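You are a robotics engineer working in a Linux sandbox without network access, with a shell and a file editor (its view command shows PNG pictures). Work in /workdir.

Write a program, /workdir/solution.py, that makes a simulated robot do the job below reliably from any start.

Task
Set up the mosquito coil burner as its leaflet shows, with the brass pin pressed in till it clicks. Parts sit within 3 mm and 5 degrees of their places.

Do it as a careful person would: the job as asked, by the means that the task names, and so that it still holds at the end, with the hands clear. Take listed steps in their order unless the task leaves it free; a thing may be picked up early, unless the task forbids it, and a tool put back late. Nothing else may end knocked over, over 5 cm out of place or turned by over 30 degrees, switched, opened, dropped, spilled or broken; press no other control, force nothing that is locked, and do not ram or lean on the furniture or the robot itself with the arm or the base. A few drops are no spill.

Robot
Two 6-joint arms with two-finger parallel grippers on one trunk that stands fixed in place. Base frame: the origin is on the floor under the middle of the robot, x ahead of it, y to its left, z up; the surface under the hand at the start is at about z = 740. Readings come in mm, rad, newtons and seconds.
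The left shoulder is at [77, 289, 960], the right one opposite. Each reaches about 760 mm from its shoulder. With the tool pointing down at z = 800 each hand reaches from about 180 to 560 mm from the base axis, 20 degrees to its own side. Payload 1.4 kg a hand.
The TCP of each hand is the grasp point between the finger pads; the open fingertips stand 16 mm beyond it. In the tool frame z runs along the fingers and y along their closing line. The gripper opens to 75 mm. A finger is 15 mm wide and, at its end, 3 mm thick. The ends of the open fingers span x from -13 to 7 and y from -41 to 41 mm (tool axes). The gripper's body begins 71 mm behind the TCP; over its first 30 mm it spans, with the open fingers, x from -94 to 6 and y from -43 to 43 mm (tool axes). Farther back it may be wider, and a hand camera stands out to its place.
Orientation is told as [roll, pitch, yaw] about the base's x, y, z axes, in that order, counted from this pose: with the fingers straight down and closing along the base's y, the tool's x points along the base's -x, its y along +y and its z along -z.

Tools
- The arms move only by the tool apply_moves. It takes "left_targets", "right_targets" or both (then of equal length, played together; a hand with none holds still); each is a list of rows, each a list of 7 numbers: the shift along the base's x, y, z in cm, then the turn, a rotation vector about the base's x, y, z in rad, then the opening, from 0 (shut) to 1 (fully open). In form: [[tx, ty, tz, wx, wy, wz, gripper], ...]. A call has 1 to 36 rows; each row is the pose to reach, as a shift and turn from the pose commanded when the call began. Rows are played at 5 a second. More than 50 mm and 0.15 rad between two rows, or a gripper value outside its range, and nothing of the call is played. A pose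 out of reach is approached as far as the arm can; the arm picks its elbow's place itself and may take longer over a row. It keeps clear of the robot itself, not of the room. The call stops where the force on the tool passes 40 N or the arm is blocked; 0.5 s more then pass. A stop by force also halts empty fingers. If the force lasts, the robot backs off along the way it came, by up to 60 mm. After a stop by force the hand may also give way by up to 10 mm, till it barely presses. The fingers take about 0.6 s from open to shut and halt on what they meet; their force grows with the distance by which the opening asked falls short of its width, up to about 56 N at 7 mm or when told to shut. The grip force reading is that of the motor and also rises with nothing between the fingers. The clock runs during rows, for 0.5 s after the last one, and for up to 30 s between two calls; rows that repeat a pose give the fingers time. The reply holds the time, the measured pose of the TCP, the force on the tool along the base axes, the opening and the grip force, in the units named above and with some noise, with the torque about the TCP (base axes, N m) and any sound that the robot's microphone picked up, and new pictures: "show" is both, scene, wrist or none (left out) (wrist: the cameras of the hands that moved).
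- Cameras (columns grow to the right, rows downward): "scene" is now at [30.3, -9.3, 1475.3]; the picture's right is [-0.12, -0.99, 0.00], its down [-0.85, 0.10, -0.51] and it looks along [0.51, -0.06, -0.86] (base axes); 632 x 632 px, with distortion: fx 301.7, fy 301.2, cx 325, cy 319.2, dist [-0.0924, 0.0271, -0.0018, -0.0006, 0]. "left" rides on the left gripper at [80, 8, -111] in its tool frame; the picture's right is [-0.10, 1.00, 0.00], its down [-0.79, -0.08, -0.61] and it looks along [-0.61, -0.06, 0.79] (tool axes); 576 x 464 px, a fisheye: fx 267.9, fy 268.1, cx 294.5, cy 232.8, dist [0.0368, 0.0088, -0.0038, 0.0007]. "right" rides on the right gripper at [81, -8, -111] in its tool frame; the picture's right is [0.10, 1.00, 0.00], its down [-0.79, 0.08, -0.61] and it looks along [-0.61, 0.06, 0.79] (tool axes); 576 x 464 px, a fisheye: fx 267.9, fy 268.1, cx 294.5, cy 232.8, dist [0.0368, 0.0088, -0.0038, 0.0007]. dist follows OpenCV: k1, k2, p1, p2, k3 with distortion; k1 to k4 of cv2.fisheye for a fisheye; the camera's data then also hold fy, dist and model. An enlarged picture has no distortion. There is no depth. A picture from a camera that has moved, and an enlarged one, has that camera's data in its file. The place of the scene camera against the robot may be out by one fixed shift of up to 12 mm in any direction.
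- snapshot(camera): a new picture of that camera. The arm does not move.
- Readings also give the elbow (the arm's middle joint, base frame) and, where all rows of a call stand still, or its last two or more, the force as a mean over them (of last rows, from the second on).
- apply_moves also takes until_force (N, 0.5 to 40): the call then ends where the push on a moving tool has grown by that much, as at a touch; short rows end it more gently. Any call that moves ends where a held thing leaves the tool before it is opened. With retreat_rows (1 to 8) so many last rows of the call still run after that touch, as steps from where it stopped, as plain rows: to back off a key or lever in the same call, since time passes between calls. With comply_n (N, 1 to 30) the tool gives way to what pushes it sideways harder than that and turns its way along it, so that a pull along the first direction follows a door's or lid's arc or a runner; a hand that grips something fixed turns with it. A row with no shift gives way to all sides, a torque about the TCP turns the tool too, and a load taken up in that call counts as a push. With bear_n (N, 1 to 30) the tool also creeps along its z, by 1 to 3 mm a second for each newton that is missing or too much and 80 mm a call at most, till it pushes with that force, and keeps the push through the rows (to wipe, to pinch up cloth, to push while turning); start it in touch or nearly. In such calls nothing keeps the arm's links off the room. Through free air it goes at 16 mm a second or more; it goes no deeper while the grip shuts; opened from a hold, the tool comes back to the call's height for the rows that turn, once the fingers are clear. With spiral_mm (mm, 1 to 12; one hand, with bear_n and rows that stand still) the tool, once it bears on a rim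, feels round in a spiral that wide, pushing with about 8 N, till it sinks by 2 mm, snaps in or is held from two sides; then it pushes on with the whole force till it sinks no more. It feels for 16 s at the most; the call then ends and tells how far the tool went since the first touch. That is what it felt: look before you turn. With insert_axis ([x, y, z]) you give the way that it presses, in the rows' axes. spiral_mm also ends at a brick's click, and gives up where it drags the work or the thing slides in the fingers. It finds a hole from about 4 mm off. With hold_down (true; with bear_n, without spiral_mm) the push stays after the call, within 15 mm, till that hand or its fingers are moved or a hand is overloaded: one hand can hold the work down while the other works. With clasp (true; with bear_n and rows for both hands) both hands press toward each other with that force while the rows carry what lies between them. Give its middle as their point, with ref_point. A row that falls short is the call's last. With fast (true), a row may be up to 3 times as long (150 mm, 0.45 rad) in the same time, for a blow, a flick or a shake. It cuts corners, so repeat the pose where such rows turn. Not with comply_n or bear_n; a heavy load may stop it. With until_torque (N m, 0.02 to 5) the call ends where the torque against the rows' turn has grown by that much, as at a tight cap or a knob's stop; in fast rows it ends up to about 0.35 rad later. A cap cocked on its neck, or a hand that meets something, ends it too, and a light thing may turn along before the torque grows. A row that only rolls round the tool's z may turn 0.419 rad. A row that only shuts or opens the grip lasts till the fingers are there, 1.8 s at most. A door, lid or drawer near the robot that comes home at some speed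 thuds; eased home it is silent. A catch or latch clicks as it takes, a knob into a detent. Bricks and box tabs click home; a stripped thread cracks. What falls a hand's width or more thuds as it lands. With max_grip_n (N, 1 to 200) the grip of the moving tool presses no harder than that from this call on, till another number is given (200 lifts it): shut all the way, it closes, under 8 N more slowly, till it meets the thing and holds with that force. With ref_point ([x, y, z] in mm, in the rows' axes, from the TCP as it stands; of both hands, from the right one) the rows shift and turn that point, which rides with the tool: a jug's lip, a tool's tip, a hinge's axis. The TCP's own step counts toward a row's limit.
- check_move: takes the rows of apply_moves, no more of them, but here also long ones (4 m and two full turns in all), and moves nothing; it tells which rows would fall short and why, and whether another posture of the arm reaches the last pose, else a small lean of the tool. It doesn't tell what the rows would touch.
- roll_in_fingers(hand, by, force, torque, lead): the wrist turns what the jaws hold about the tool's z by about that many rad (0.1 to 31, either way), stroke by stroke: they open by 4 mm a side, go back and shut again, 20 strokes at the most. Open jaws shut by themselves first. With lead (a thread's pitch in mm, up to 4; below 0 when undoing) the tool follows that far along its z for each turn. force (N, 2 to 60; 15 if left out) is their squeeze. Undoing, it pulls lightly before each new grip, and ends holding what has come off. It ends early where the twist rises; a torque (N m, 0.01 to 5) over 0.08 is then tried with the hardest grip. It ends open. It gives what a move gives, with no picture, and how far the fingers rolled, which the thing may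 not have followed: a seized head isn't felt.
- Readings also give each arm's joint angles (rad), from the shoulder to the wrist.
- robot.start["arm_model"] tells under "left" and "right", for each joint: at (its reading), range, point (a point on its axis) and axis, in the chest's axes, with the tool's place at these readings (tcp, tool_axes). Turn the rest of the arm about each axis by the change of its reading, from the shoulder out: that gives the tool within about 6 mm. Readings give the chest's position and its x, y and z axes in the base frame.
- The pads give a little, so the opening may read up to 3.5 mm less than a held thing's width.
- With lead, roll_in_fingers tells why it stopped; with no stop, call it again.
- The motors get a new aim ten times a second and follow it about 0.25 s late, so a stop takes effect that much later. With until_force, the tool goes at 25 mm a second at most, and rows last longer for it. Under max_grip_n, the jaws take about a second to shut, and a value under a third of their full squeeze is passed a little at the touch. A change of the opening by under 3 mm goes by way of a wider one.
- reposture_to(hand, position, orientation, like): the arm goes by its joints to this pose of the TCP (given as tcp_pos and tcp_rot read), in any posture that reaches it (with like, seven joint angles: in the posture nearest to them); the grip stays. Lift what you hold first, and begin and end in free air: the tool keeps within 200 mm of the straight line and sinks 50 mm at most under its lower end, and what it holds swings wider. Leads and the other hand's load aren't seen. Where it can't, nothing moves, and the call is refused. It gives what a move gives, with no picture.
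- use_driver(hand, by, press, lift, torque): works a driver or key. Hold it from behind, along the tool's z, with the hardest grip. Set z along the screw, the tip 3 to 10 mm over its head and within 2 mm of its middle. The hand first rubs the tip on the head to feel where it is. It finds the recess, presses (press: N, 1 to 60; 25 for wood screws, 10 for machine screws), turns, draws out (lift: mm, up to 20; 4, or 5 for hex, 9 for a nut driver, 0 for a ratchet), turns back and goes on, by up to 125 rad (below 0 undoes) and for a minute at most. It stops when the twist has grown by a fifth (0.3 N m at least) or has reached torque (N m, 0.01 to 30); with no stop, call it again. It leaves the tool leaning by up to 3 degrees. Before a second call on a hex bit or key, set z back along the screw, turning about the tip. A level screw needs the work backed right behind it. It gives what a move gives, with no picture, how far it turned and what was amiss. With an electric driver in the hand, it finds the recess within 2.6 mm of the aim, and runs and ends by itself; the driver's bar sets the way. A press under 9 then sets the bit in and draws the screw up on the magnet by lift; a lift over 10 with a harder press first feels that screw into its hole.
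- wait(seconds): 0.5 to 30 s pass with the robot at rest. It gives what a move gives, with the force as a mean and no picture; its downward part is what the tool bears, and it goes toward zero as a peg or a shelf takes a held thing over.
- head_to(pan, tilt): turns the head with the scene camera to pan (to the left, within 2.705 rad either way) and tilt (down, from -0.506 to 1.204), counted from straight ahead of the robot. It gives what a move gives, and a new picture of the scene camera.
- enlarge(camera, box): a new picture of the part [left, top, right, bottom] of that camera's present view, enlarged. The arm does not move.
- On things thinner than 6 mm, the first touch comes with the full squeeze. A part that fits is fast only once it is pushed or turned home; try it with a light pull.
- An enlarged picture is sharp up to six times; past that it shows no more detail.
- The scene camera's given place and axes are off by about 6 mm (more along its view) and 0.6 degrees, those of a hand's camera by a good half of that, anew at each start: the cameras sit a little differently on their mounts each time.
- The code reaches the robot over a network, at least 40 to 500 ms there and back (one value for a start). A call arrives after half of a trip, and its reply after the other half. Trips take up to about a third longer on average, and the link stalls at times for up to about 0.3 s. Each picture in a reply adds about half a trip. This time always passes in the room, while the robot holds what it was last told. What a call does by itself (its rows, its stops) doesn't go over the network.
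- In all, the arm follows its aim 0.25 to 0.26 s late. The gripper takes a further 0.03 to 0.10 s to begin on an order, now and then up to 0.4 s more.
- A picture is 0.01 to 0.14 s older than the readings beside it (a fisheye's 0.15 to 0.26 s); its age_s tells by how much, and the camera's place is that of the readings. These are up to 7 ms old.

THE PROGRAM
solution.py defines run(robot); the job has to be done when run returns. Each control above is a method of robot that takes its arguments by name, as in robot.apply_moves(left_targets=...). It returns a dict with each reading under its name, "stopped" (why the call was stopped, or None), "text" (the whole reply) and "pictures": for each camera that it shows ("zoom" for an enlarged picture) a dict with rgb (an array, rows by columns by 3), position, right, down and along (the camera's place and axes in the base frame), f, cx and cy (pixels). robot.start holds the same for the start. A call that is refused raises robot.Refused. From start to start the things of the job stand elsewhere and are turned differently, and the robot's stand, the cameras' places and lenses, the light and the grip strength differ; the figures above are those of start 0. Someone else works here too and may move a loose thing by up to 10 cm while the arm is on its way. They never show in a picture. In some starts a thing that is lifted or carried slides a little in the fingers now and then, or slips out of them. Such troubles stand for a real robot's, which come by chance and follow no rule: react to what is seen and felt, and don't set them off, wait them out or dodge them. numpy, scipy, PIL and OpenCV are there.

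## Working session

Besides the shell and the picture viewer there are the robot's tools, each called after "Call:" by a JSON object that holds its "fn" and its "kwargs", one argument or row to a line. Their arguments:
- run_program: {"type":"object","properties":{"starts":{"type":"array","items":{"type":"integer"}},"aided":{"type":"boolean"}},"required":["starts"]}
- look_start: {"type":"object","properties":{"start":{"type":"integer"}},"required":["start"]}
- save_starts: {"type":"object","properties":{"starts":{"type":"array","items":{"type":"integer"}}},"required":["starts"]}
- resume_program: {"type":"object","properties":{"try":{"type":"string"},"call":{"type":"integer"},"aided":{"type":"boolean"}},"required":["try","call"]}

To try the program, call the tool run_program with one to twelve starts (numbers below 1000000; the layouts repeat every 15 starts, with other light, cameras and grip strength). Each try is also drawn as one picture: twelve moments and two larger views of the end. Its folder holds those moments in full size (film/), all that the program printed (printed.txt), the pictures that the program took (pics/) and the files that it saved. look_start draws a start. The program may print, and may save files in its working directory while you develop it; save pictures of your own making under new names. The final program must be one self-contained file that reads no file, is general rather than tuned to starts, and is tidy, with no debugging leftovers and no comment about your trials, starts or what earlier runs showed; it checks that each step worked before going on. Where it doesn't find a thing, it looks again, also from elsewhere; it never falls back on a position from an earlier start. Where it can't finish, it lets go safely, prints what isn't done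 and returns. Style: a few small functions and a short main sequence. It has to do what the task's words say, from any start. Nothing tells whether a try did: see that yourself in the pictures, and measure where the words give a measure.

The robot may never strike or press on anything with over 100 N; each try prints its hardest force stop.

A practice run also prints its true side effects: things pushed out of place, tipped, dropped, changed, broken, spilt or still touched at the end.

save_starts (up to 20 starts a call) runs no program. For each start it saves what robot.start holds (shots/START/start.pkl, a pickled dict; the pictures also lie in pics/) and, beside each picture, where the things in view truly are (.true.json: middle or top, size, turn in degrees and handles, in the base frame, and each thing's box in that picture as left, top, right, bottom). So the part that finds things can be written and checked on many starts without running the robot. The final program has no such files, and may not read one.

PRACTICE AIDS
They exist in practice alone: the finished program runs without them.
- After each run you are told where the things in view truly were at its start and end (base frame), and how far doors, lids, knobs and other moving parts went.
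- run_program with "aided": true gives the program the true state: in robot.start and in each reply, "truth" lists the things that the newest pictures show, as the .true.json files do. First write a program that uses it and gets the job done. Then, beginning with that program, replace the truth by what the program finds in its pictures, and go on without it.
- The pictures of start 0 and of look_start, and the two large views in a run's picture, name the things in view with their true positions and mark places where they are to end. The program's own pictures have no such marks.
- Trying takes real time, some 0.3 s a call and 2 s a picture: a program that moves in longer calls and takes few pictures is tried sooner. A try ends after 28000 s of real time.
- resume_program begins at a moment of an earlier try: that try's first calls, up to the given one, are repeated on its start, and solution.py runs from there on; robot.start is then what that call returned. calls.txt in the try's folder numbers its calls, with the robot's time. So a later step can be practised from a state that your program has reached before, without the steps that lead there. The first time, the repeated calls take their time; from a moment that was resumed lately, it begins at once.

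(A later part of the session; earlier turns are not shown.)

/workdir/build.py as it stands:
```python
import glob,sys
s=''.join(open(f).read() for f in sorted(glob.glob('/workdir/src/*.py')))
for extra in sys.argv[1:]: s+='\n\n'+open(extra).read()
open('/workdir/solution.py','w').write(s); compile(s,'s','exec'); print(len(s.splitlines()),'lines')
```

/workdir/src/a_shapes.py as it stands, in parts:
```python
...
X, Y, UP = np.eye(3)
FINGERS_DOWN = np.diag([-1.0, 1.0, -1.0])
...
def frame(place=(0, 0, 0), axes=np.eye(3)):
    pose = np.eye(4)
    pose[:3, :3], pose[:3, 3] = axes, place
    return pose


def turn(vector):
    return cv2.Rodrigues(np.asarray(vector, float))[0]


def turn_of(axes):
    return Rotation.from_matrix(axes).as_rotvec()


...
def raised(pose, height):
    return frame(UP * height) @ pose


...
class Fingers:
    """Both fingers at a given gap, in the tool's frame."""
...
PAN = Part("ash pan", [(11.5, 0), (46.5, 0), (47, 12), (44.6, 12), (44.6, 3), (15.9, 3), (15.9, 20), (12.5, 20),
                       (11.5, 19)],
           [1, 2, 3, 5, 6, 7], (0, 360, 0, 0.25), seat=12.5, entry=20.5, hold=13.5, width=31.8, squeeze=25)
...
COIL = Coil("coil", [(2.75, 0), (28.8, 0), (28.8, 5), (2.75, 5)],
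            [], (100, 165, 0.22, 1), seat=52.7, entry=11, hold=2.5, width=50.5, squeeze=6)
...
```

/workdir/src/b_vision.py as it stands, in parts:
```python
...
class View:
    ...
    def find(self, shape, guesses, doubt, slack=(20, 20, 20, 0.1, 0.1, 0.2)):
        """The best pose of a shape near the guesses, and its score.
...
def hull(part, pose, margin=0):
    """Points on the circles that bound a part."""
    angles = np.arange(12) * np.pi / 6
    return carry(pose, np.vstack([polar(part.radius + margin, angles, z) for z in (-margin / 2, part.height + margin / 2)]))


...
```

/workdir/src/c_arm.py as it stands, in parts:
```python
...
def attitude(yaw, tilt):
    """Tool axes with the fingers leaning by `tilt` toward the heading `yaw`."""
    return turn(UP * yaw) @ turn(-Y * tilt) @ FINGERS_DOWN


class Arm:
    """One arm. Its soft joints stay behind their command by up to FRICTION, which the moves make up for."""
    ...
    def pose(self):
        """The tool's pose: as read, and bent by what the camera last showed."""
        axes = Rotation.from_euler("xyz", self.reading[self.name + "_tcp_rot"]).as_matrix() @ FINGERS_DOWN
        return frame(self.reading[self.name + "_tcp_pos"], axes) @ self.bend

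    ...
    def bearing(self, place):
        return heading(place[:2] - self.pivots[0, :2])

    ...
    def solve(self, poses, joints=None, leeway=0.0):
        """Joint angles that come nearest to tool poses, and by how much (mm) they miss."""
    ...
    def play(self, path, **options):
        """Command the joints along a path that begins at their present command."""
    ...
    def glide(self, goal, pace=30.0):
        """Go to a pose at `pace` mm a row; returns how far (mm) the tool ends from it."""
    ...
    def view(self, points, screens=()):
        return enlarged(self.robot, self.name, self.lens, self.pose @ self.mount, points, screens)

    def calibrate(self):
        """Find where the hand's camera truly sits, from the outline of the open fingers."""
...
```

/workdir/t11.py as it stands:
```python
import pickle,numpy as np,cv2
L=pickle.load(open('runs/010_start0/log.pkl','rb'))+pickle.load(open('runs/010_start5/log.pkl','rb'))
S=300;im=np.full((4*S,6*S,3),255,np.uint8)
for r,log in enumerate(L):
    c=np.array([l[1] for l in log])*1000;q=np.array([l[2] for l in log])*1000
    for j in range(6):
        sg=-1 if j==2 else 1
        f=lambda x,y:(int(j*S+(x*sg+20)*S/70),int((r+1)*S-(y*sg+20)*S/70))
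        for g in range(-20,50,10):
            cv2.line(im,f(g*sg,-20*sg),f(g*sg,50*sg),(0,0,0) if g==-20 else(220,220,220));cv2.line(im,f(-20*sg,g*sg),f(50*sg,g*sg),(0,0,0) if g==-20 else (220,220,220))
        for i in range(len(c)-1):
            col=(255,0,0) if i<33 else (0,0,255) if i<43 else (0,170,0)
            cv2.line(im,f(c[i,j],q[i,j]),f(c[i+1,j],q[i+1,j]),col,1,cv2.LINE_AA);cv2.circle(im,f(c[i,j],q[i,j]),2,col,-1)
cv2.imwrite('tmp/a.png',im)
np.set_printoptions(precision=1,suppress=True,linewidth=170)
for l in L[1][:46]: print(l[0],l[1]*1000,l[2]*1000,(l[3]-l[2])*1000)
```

```bash
cd /workdir; sed -i 's/q=np.array(\[l\[2\]/q=np.array([l[3]/; s/print(l\[0\],l\[1\]\*1000,l\[2\]\*1000,(l\[3\]-l\[2\])\*1000)/print(l[1][0]*1000,l[3]*1000)/' t11.py; python3 t11.py | head -40
```

```text
39.99999999999998 [ 36.2  26.3 -30.   34.3  31.2  35. ]
39.99999999999998 [ 36.2  26.3 -32.   34.3  35.2  35. ]
39.99999999999998 [ 36.2  28.3 -32.   34.3  35.2  35. ]
39.99999999999998 [ 36.2  28.3 -32.   34.3  35.2  35. ]
36.99999999999998 [ 35.2  28.3 -32.   36.3  35.2  35. ]
33.99999999999997 [ 33.2  26.3 -32.   32.3  33.2  33. ]
30.99999999999997 [ 31.2  26.3 -32.   32.3  33.2  33. ]
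27.999999999999968 [ 31.2  26.3 -32.   32.3  33.2  33. ]
24.999999999999968 [ 28.2  26.3 -32.   32.3  28.2  30. ]
21.999999999999964 [ 24.2  26.3 -32.   32.3  28.2  28. ]
18.99999999999996 [ 22.2  26.3 -27.   29.3  28.2  24. ]
15.99999999999996 [ 19.2  26.3 -27.   29.3  24.2  21. ]
12.999999999999956 [ 16.2  24.3 -25.   27.3  17.2  19. ]
9.999999999999954 [ 12.2  24.3 -25.   27.3  14.2  17. ]
6.99999999999995 [  9.2  24.3 -15.   18.3   9.2  16. ]
3.999999999999948 [  7.2  23.3 -15.   18.3   7.2  14. ]
0.9999999999999454 [ 3.2 19.3 -6.   4.3  5.2 10. ]
-2.0000000000000573 [ 2.2 16.3 -6.   4.3  3.2  9. ]
-2.0000000000000573 [ 2.2 16.3 -6.   4.3  3.2  9. ]
-2.0000000000000573 [ 2.2 16.3 -4.   4.3  3.2  9. ]
0.9999999999999454 [ 2.2 17.3 -4.   4.3  3.2  9. ]
3.999999999999948 [ 2.2 16.3 -2.   3.3  3.2  9. ]
6.99999999999995 [ 5.2 16.3 -2.   8.3  5.2 10. ]
9.999999999999954 [ 7.2 16.3 -2.   8.3  7.2 10. ]
12.999999999999956 [ 9.2 17.3 -2.   8.3  7.2 10. ]
15.99999999999996 [12.2 17.3 -4.   8.3  9.2 10. ]
18.99999999999996 [16.2 17.3 -9.  18.3 14.2 14. ]
21.999999999999964 [ 19.2  16.3 -11.   18.3  16.2  16. ]
24.999999999999968 [ 21.2  17.3 -11.   18.3  17.2  17. ]
27.999999999999968 [ 24.2  17.3 -13.   20.3  21.2  19. ]
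30.99999999999997 [ 26.2  17.3 -13.   20.3  22.2  21. ]
33.99999999999997 [ 29.2  17.3 -18.   27.3  22.2  26. ]
36.99999999999998 [ 35.2  23.3 -27.   34.3  33.2  28. ]
39.99999999999998 [ 35.2  24.3 -29.   34.3  33.2  28. ]
29.99999999999997 [ 33.2  24.3 -29.   32.3  33.2  28. ]
19.99999999999996 [ 24.2  23.3 -22.   18.3  28.2  26. ]
9.999999999999954 [ 14.2  23.3 -16.   15.3  14.2  16. ]
-5.551115123125783e-14 [ 3.2 21.3 -9.  10.3  5.2  9. ]
9.999999999999954 [ 9.2 21.3 -8.  11.3  9.2 10. ]
19.99999999999996 [16.2 21.3 -9.  22.3 16.2 14. ]
```

View /workdir/tmp/a.png

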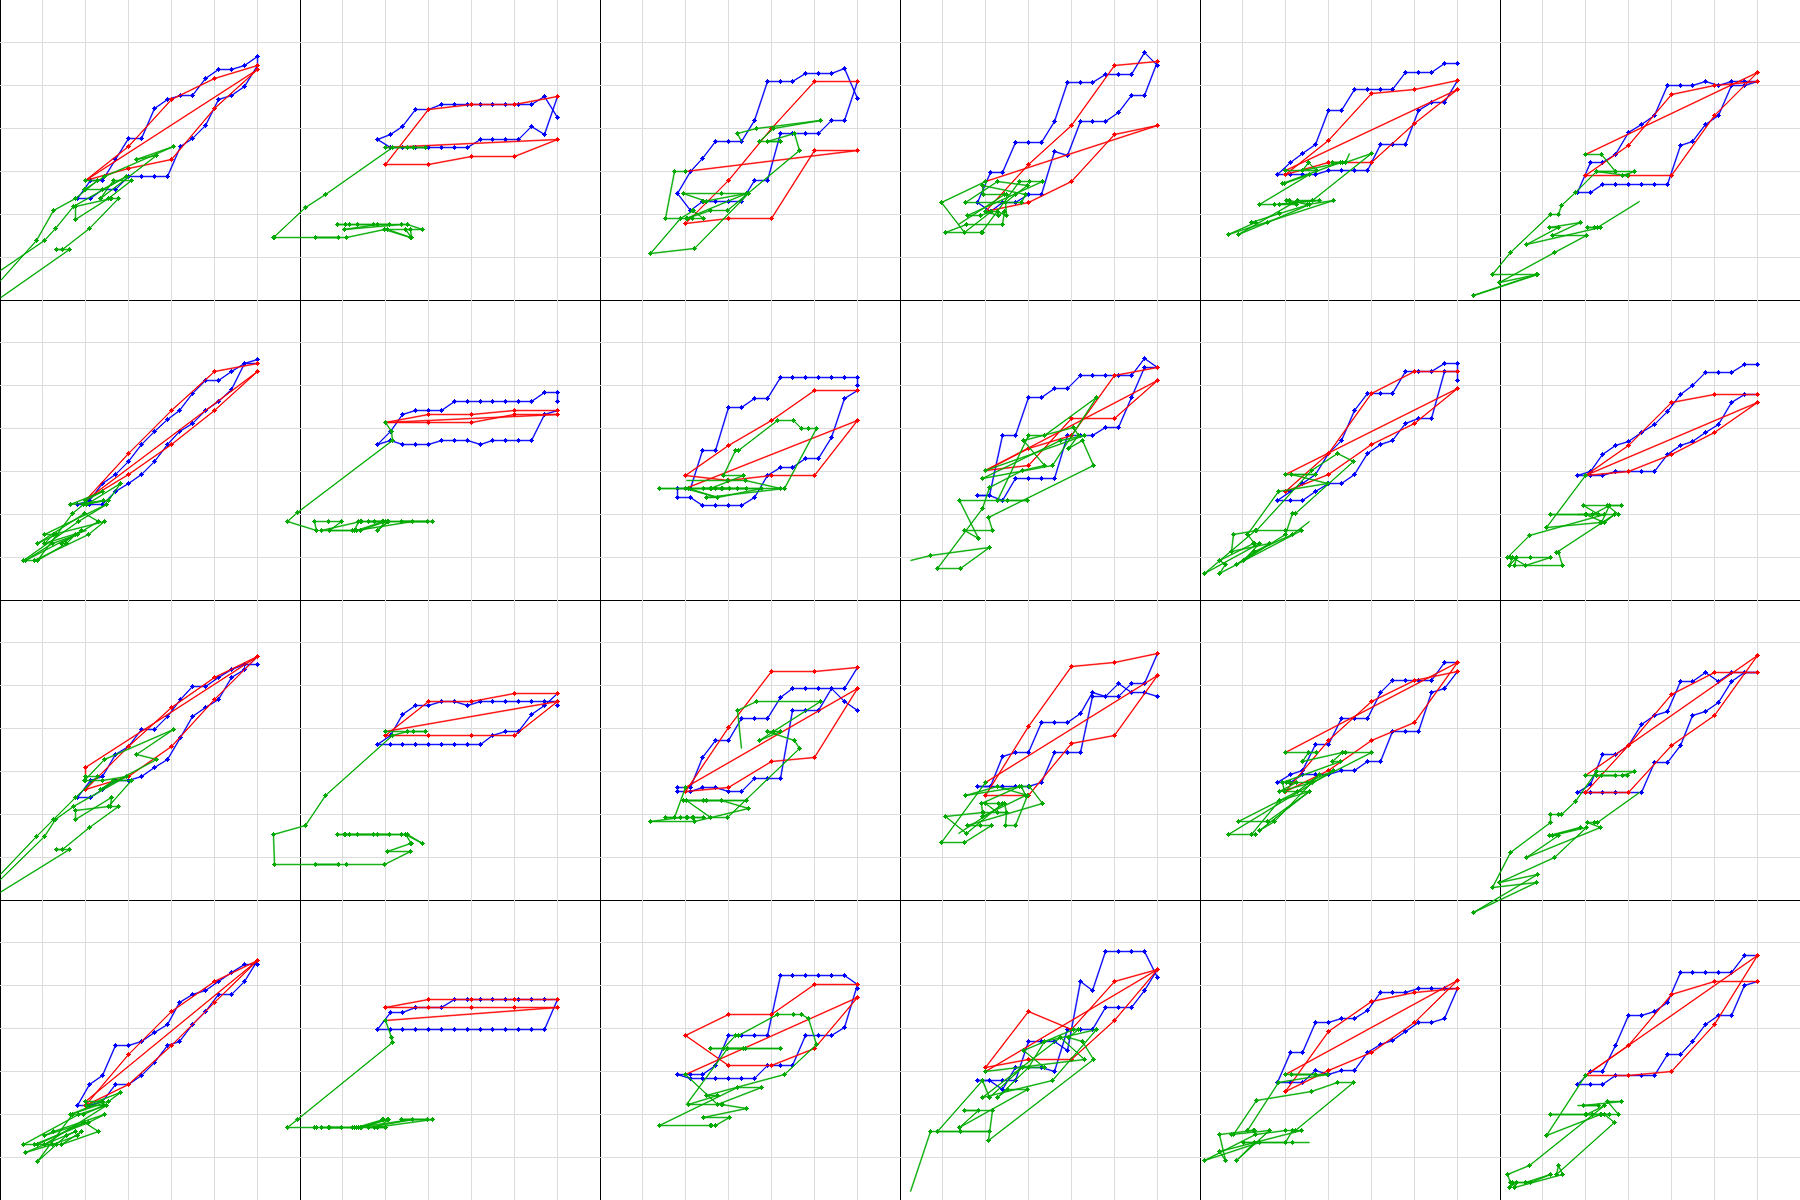

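```bash
cd /workdir; cat > x_arm.py <<'E'
def run(robot):
    np.set_printoptions(precision=1,suppress=True,linewidth=170)
    rng=np.random.default_rng(1); out=[]
    D=np.array([4,17,11,8,7,7])/1000
    for name,pos,tilt in (('left',(450,60,840),.3),('right',(620,-150,850),.8)):
        A=Arm(robot,name)
        pos=np.array(pos,float); g=frame(pos,attitude(A.bearing(pos),tilt))
        A.reading=robot.reposture_to(hand=name,position=pos.tolist(),orientation=Rotation.from_matrix(g[:3,:3]@FINGERS_DOWN).as_euler('xyz').tolist())
        q0=A.solve(g)[0]; q=q0.copy()
        for hi,lo,n,rep in ((0,0,1,1),(1.3,.6,10,1),(1.8,.7,12,1),(2.4,.8,16,1),(1.3,.5,10,2)):
            E=[];Q=[];t0=A.reading['time']
            for i in range(9):
                t=frame(pos+rng.normal(size=3)*2,g[:3,:3]); q1=A.solve(t,q)[0]
                w=np.repeat(np.linspace(hi,lo,n)*(-1)**np.arange(n),rep)
                try: A.play(np.vstack([q,q1+w[:,None]*D*[1,1,1,-1,1,1],q1]))
                except Exception as e: print(e)
                q=q1
                E.append(np.r_[(A.pose-t)[:3,3],turn_of(A.pose[:3,:3]@t[:3,:3].T)*1000]);Q.append((np.array(A.reading[name+'_joint angles'])[A.used]-q)*1000)
            print(name,(hi,lo,n,rep),'mean',np.mean(E[1:],0),'std',np.std(E[1:],0).round(2).tolist(),'qstd',np.std(Q[1:],0),round((A.reading['time']-t0)/9,1))
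        A.glide(frame((200,480*A.side,960),attitude(.7*A.side,0)))
E
python3 build.py x_arm.py
```

```text
500 lines
```

Call:
{"fn": "run_program", "kwargs": {
  "starts": [0,5]
}}

```text
start 0: the program ran to its end; ended at 252 s after 94 calls; force stops 0; side effects: none; picture: runs/011_start0/film.png
truly, at the start (base frame, mm): burner dish middle [513.0, -100.0, 756.0], turned 62.0 degrees; ash pan middle [363.0, 117.0, 750.0], turned 34.0 degrees; mosquito coil middle [512.0, -266.0, 778.0], turned -83.0 degrees; burner cover middle [610.0, 128.0, 780.0], turned -76.0 degrees; coil pin middle [311.0, -145.0, 761.0], turned -12.0 degrees; coil rest middle [477.0, -270.0, 761.0], turned -83.0 degrees; new drag disc middle [470.0, -530.0, 744.0], turned -90.0 degrees
truly, at the end (base frame, mm): burner dish middle [513.0, -100.0, 756.0], turned 62.0 degrees; ash pan middle [363.0, 117.0, 750.0], turned 34.0 degrees; mosquito coil middle [512.0, -266.0, 778.0], turned -83.0 degrees; burner cover middle [610.0, 128.0, 780.0], turned -76.0 degrees; coil pin middle [311.0, -145.0, 761.0], turned -12.0 degrees; new drag disc middle [470.0, -530.0, 744.0], turned -90.0 degrees; coil rest middle [477.0, -270.0, 761.0], turned -83.0 degrees
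left (0, 0, 1, 1) mean [-1.8  0.7 -2.6  9.5  8.6  2.8] std [1.7, 1.22, 0.94, 1.68, 2.24, 0.78] qstd [3.5 5.1 7.1 3.4 1.4 3.4] 1.3
left (1.3, 0.6, 10, 1) mean [-1.7  0.4 -2.4  3.9  5.9 -0.3] std [0.88, 0.49, 1.03, 1.83, 1.69, 1.67] qstd [0.8 2.7 5.  3.3 0.7 1.5] 3.1
left (1.8, 0.7, 12, 1) mean [-1.6  0.  -2.   3.8  4.1 -0.9] std [0.43, 0.58, 0.49, 1.0, 0.88, 1.78] qstd [1.1 2.2 3.5 1.8 1.2 1.5] 3.5
row 2 steps farther than a row can; nothing moved
row 2 steps farther than a row can; nothing moved
row 2 steps farther than a row can; nothing moved
row 2 steps farther than a row can; nothing moved
row 2 steps farther than a row can; nothing moved
row 2 steps farther than a row can; nothing moved
row 2 steps farther than a row can; nothing moved
row 2 steps farther than a row can; nothing moved
row 2 steps farther than a row can; nothing moved
left (2.4, 0.8, 16, 1) mean [-1.5 -1.7  1.2  3.7  2.4 -1.2] std [0.85, 1.26, 2.33, 0.0, 0.0, 0.0] qstd [2.4 4.8 8.9 8.5 0.7 2.2] 0.0
left (1.3, 0.5, 10, 2) mean [-1.8  1.3  2.8  3.6  3.1  0.4] std [0.93, 0.55, 1.36, 1.51, 2.97, 1.11] qstd [1.3 3.  5.5 3.3 0.7 1.5] 5.3
right (0, 0, 1, 1) mean [-0.6  2.2  3.   5.  -5.3 -2.7] std [1.23, 0.67, 2.49, 0.94, 3.59, 0.86] qstd [1.5 6.6 8.3 5.9 1.8 1.7] 1.3
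right (1.3, 0.6, 10, 1) mean [-1.4  0.1 -2.7 -0.9  4.   0. ] std [1.34, 0.51, 1.59, 1.06, 3.96, 2.05] qstd [1.3 2.8 4.3 2.3 1.3 1.4] 3.1
right (1.8, 0.7, 12, 1) mean [-1.5 -0.2 -2.1 -2.2  5.  -0.1] std [0.9, 0.64, 1.59, 1.52, 2.69, 1.37] qstd [1.6 2.  4.6 3.2 1.5 0.9] 3.5
row 2 steps farther than a row can; nothing moved
row 2 steps farther than a row can; nothing moved
row 2 steps farther than a row can; nothing moved
row 2 steps farther than a row can; nothing moved
row 2 steps farther than a row can; nothing moved
row 2 steps farther than a row can; nothing moved
row 2 steps farther than a row can; nothing moved
row 2 steps farther than a row can; nothing moved
row 2 steps farther than a row can; nothing moved
right (2.4, 0.8, 16, 1) mean [-3.   0.5 -4.1 -2.1  7.7  0.2] std [1.15, 0.87, 1.92, 0.0, 0.0, 0.0] qstd [1.6 7.  6.8 4.4 1.1 1.1] 0.0
right (1.3, 0.5, 10, 2) mean [-2.5  0.4 -5.2 -1.5  4.6 -0.1] std [0.86, 0.68, 1.72, 1.56, 3.83, 1.32] qstd [1.1 2.6 4.1 3.8 1.4 1.4] 5.3

start 5: the program ran to its end; ended at 280 s after 94 calls; force stops 0; side effects: none; picture: runs/011_start5/film.png
truly, at the start (base frame, mm): burner dish middle [447.0, -42.0, 756.0], turned 33.0 degrees; ash pan middle [599.0, 226.0, 750.0], turned 70.0 degrees; mosquito coil middle [556.0, -270.0, 778.0], turned -106.0 degrees; burner cover middle [630.0, 11.0, 780.0], turned 95.0 degrees; coil pin middle [299.0, -199.0, 761.0], turned -167.0 degrees; coil rest middle [522.0, -260.0, 761.0], turned -106.0 degrees; new drag disc middle [470.0, -530.0, 744.0], turned -90.0 degrees; reel spool middle [610.0, -505.0, 765.0], turned -90.0 degrees
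truly, at the end (base frame, mm): burner dish middle [447.0, -42.0, 756.0], turned 33.0 degrees; ash pan middle [599.0, 226.0, 750.0], turned 70.0 degrees; mosquito coil middle [556.0, -270.0, 778.0], turned -106.0 degrees; burner cover middle [630.0, 11.0, 780.0], turned 95.0 degrees; coil pin middle [299.0, -199.0, 761.0], turned -167.0 degrees; new drag disc middle [470.0, -530.0, 744.0], turned -90.0 degrees; coil rest middle [522.0, -260.0, 761.0], turned -106.0 degrees
left (0, 0, 1, 1) mean [-2.1  0.6 -1.9  4.7  8.1 -2.8] std [1.63, 1.07, 1.04, 1.3, 1.39, 0.52] qstd [3.1 5.1 7.9 3.7 1.4 3.7] 1.6
left (1.3, 0.6, 10, 1) mean [-1.   0.3 -1.7  2.8  4.  -0.4] std [0.81, 0.69, 1.17, 2.43, 2.35, 1.71] qstd [1.3 2.  3.9 3.2 1.6 1.7] 3.4
left (1.8, 0.7, 12, 1) mean [-0.8  0.4 -0.8  1.4  1.9  0.2] std [0.43, 0.76, 1.09, 1.43, 2.41, 2.59] qstd [1.5 2.5 3.  3.4 0.9 2.7] 3.8
row 2 steps farther than a row can; nothing moved
row 2 steps farther than a row can; nothing moved
row 2 steps farther than a row can; nothing moved
row 2 steps farther than a row can; nothing moved
row 2 steps farther than a row can; nothing moved
row 2 steps farther than a row can; nothing moved
row 2 steps farther than a row can; nothing moved
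row 2 steps farther than a row can; nothing moved
row 2 steps farther than a row can; nothing moved
left (2.4, 0.8, 16, 1) mean [-1.2 -1.4  0.5  0.5  0.9  5.2] std [0.85, 1.26, 2.33, 0.0, 0.0, 0.0] qstd [2.4 4.8 8.9 8.5 0.7 2.2] 0.0
left (1.3, 0.5, 10, 2) mean [-1.1  0.9  3.3  2.8  2.7 -0.5] std [1.03, 0.57, 1.63, 2.25, 3.97, 1.34] qstd [1.4 2.6 2.9 2.9 1.  1. ] 5.9
right (0, 0, 1, 1) mean [ 0.  -0.1  3.6  6.3 -0.5 -1.3] std [1.29, 0.55, 3.57, 1.52, 4.65, 1.84] qstd [1.4 7.  7.8 5.1 1.6 1.7] 1.6
right (1.3, 0.6, 10, 1) mean [-1.7 -0.2 -2.9 -2.2  6.8 -0.2] std [0.98, 0.71, 2.04, 2.11, 4.41, 1.46] qstd [2.  2.8 4.5 4.5 2.5 1.7] 3.4
right (1.8, 0.7, 12, 1) mean [-0.9 -0.3 -0.9  0.   2.9 -0.1] std [0.58, 0.55, 0.92, 1.48, 2.67, 1.21] qstd [1.3 1.6 2.7 1.7 1.3 1.2] 3.8
row 2 steps farther than a row can; nothing moved
row 2 steps farther than a row can; nothing moved
row 2 steps farther than a row can; nothing moved
row 2 steps farther than a row can; nothing moved
row 2 steps farther than a row can; nothing moved
row 2 steps farther than a row can; nothing moved
row 2 steps farther than a row can; nothing moved
row 2 steps farther than a row can; nothing moved
row 2 steps farther than a row can; nothing moved
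right (2.4, 0.8, 16, 1) mean [-1.8  0.3 -2.3  0.6  3.3 -0.6] std [1.15, 0.87, 1.92, 0.0, 0.0, 0.0] qstd [1.6 7.  6.7 4.4 1.1 1.1] 0.0
right (1.3, 0.5, 10, 2) mean [-2.8  0.3 -6.  -0.2  7.3  0.7] std [0.57, 0.41, 0.91, 1.74, 2.48, 0.86] qstd [1.5 2.4 4.8 5.4 2.1 0.8] 5.9
```

```bash
cd /workdir; cat > x_arm.py <<'E'
def run(robot):
    np.set_printoptions(precision=2,suppress=True,linewidth=190)
    rng=np.random.default_rng(1); out=[]
    D=np.array([4,17,11,8,7,7])/1000
    T={t['name']:t for t in robot.start['truth']}
    for name,nm,part,tilt in (('left','ash pan',PAN,.3),('right','mosquito coil',COIL,.6)):
        A=Arm(robot,name); A.calibrate()
        t=T[nm]; P=frame(t['centre'][:2]+[t['foot_top_z'][0]],turn(UP*np.radians(t['yaw']-90)))
        pos=P[:3,3]+UP*55
        if name=='left' and pos[0]>500: tilt=.6
        g=frame(pos,attitude(A.bearing(pos),tilt))
        A.glide(raised(g,60))
        A.reading=r=robot.reposture_to(hand=name,position=pos.tolist(),orientation=Rotation.from_matrix(g[:3,:3]@FINGERS_DOWN).as_euler('xyz').tolist())
        q0=A.solve(g)[0]; q=q0.copy()
        P,s=A.view(hull(part,P,35),[(Fingers(75),A.pose)]).find(part,[P],(50,36,.145)); print('score',s)
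        for hi,lo,n,sg in ((1.8,.7,12,[1,1,-1,1,1,1]),(2.6,.7,16,[1,1,-1,1,1,1]),(3.4,.7,24,[1.3,.8,-1.2,1.2,1.2,1]),(2.2,1.2,16,[1.3,1,1,-1.3,1.3,1])):
            E=[];V=[];Q=[];t0=A.reading['time']
            for i in range(8):
                t=frame(pos+rng.normal(size=3)*2,g[:3,:3]); q1=A.solve(t,q)[0]
                w=np.linspace(hi,lo,n)*(-1)**np.arange(n); w[0]/=2
                try: A.play(np.vstack([q,q1+w[:,None]*D*sg,q1]),fast=True); q=q1
                except Exception as e: print(e); break
                p,s=A.view(hull(part,P,8),[(Fingers(75),A.pose)]).find(part,[P],(6,4,0))
                true=P[:3,3]-(p[:3,3]-A.pose[:3,3])
                E.append((A.pose-t)[:3,3]);V.append(true-t[:3,3]);Q.append((np.array(A.reading[name+'_joint angles'])[A.used]-q)*1000)
            if len(E)>2: print(name,(hi,lo,n),'mean',np.mean(E[1:],0),'read',np.std(E[1:],0),'true',np.std(V[1:],0),'diff',np.std(np.subtract(V,E)[1:],0),'qstd',np.std(Q[1:],0).round(1))
        A.glide(raised(g,80))
        A.glide(frame((200,480*A.side,960),attitude(.7*A.side,0)))
E
python3 build.py x_arm.py
```

```text
508 lines
```

Call:
{"fn": "run_program", "kwargs": {
  "starts": [0,5],
  "aided": true
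}}

```text
start 0: the program ran to its end; ended at 338 s after 140 calls; force stops 0; side effects: none; picture: runs/012_start0/film.png
truly, at the start (base frame, mm): burner dish middle [513.0, -100.0, 756.0], turned 62.0 degrees; ash pan middle [363.0, 117.0, 750.0], turned 34.0 degrees; mosquito coil middle [512.0, -266.0, 778.0], turned -83.0 degrees; burner cover middle [610.0, 128.0, 780.0], turned -76.0 degrees; coil pin middle [311.0, -145.0, 761.0], turned -12.0 degrees; coil rest middle [477.0, -270.0, 761.0], turned -83.0 degrees; new drag disc middle [470.0, -530.0, 744.0], turned -90.0 degrees
truly, at the end (base frame, mm): burner dish middle [513.0, -100.0, 756.0], turned 62.0 degrees; ash pan middle [363.0, 117.0, 750.0], turned 34.0 degrees; mosquito coil middle [512.0, -266.0, 778.0], turned -83.0 degrees; burner cover middle [610.0, 128.0, 780.0], turned -76.0 degrees; coil pin middle [311.0, -145.0, 761.0], turned -12.0 degrees; new drag disc middle [470.0, -530.0, 744.0], turned -90.0 degrees; coil rest middle [477.0, -270.0, 761.0], turned -83.0 degrees
score 0.7165418919061819
left (1.8, 0.7, 12) mean [-0.83  0.95 -1.19] read [0.78 0.54 0.38] true [0.91 0.8  0.37] diff [0.36 0.44 0.15] qstd [1.  0.8 2.3 1.8 1.1 1.5]
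left (2.6, 0.7, 16) mean [-1.53  0.58 -1.51] read [0.84 0.51 0.37] true [0.63 0.58 0.43] diff [0.31 0.51 0.08] qstd [1.6 1.9 2.1 2.3 1.2 2. ]
left (3.4, 0.7, 24) mean [-1.89  0.85 -1.47] read [0.57 0.35 0.52] true [0.49 0.48 0.61] diff [0.2  0.23 0.19] qstd [1.1 1.1 1.6 2.3 1.2 1.3]
left (2.2, 1.2, 16) mean [-0.22  0.27 -0.41] read [1.41 0.72 0.81] true [1.38 0.98 0.92] diff [0.32 0.32 0.16] qstd [1.6 4.  4.2 2.3 2.1 2. ]
score 0.9199351444919678
right (1.8, 0.7, 12) mean [-1.18 -0.06 -1.48] read [0.6  0.4  0.84] true [0.74 0.77 0.91] diff [0.2  0.54 0.28] qstd [1.1 2.5 2.  0.8 2.  2. ]
right (2.6, 0.7, 16) mean [-1.19 -0.28 -1.55] read [0.57 0.4  0.72] true [0.59 0.65 0.75] diff [0.14 0.39 0.09] qstd [0.7 2.2 2.6 1.4 1.6 0.9]
right (3.4, 0.7, 24) mean [-1.76 -0.02 -2.26] read [0.46 0.34 0.62] true [0.41 0.4  0.82] diff [0.17 0.4  0.26] qstd [0.9 2.1 2.5 2.4 1.1 1.3]
right (2.2, 1.2, 16) mean [-0.62  0.1  -1.25] read [0.98 0.81 0.61] true [0.9  0.85 0.73] diff [0.2  0.45 0.17] qstd [2.1 2.1 4.7 3.3 1.9 1.4]

start 5: the program ran to its end; ended at 389 s after 140 calls; force stops 0; side effects: none; picture: runs/012_start5/film.png
truly, at the start (base frame, mm): burner dish middle [447.0, -42.0, 756.0], turned 33.0 degrees; ash pan middle [599.0, 226.0, 750.0], turned 70.0 degrees; mosquito coil middle [556.0, -270.0, 778.0], turned -106.0 degrees; burner cover middle [630.0, 11.0, 780.0], turned 95.0 degrees; coil pin middle [299.0, -199.0, 761.0], turned -167.0 degrees; coil rest middle [522.0, -260.0, 761.0], turned -106.0 degrees; new drag disc middle [470.0, -530.0, 744.0], turned -90.0 degrees; reel spool middle [610.0, -505.0, 765.0], turned -90.0 degrees
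truly, at the end (base frame, mm): burner dish middle [447.0, -42.0, 756.0], turned 33.0 degrees; ash pan middle [599.0, 226.0, 750.0], turned 70.0 degrees; mosquito coil middle [556.0, -270.0, 778.0], turned -106.0 degrees; burner cover middle [630.0, 11.0, 780.0], turned 95.0 degrees; coil pin middle [299.0, -199.0, 761.0], turned -167.0 degrees; new drag disc middle [470.0, -530.0, 744.0], turned -90.0 degrees; coil rest middle [522.0, -260.0, 761.0], turned -106.0 degrees
score 0.7994623203697407
left (1.8, 0.7, 12) mean [-0.83  0.03 -1.29] read [0.87 0.54 0.69] true [0.87 0.95 0.74] diff [0.11 0.65 0.09] qstd [1.1 1.8 2.9 2.5 1.3 1.5]
left (2.6, 0.7, 16) mean [-1.43  0.27 -2.45] read [0.62 0.42 1.27] true [0.57 0.57 1.41] diff [0.14 0.49 0.17] qstd [1.1 2.7 2.6 3.  0.3 0.5]
left (3.4, 0.7, 24) mean [-1.09  0.11 -1.17] read [0.49 0.57 0.87] true [0.51 0.79 0.95] diff [0.16 0.5  0.21] qstd [0.7 2.  3.3 2.9 1.3 1.1]
left (2.2, 1.2, 16) mean [-0.59 -0.2  -0.92] read [0.85 0.73 1.28] true [0.9  0.65 1.36] diff [0.16 0.44 0.21] qstd [1.7 2.5 6.2 6.5 1.3 1.7]
score 0.9104998499192513
right (1.8, 0.7, 12) mean [-1.18 -0.09 -2.09] read [0.43 0.42 0.62] true [0.47 0.76 0.54] diff [0.1  0.45 0.13] qstd [0.9 2.7 2.8 4.  0.8 1.3]
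right (2.6, 0.7, 16) mean [-1.65 -0.33 -1.72] read [0.56 0.21 0.67] true [0.47 0.37 0.59] diff [0.13 0.39 0.17] qstd [0.6 1.2 1.4 1.6 1.  1.1]
right (3.4, 0.7, 24) mean [-1.2  -0.1  -2.23] read [0.89 0.29 0.92] true [0.85 0.36 0.86] diff [0.09 0.33 0.18] qstd [0.9 1.3 3.5 2.7 1.6 1. ]
right (2.2, 1.2, 16) mean [-0.76 -0.26 -0.88] read [0.86 0.74 0.88] true [0.86 0.69 0.94] diff [0.08 0.3  0.17] qstd [2.2 2.4 4.6 3.  2.7 1.8]
```

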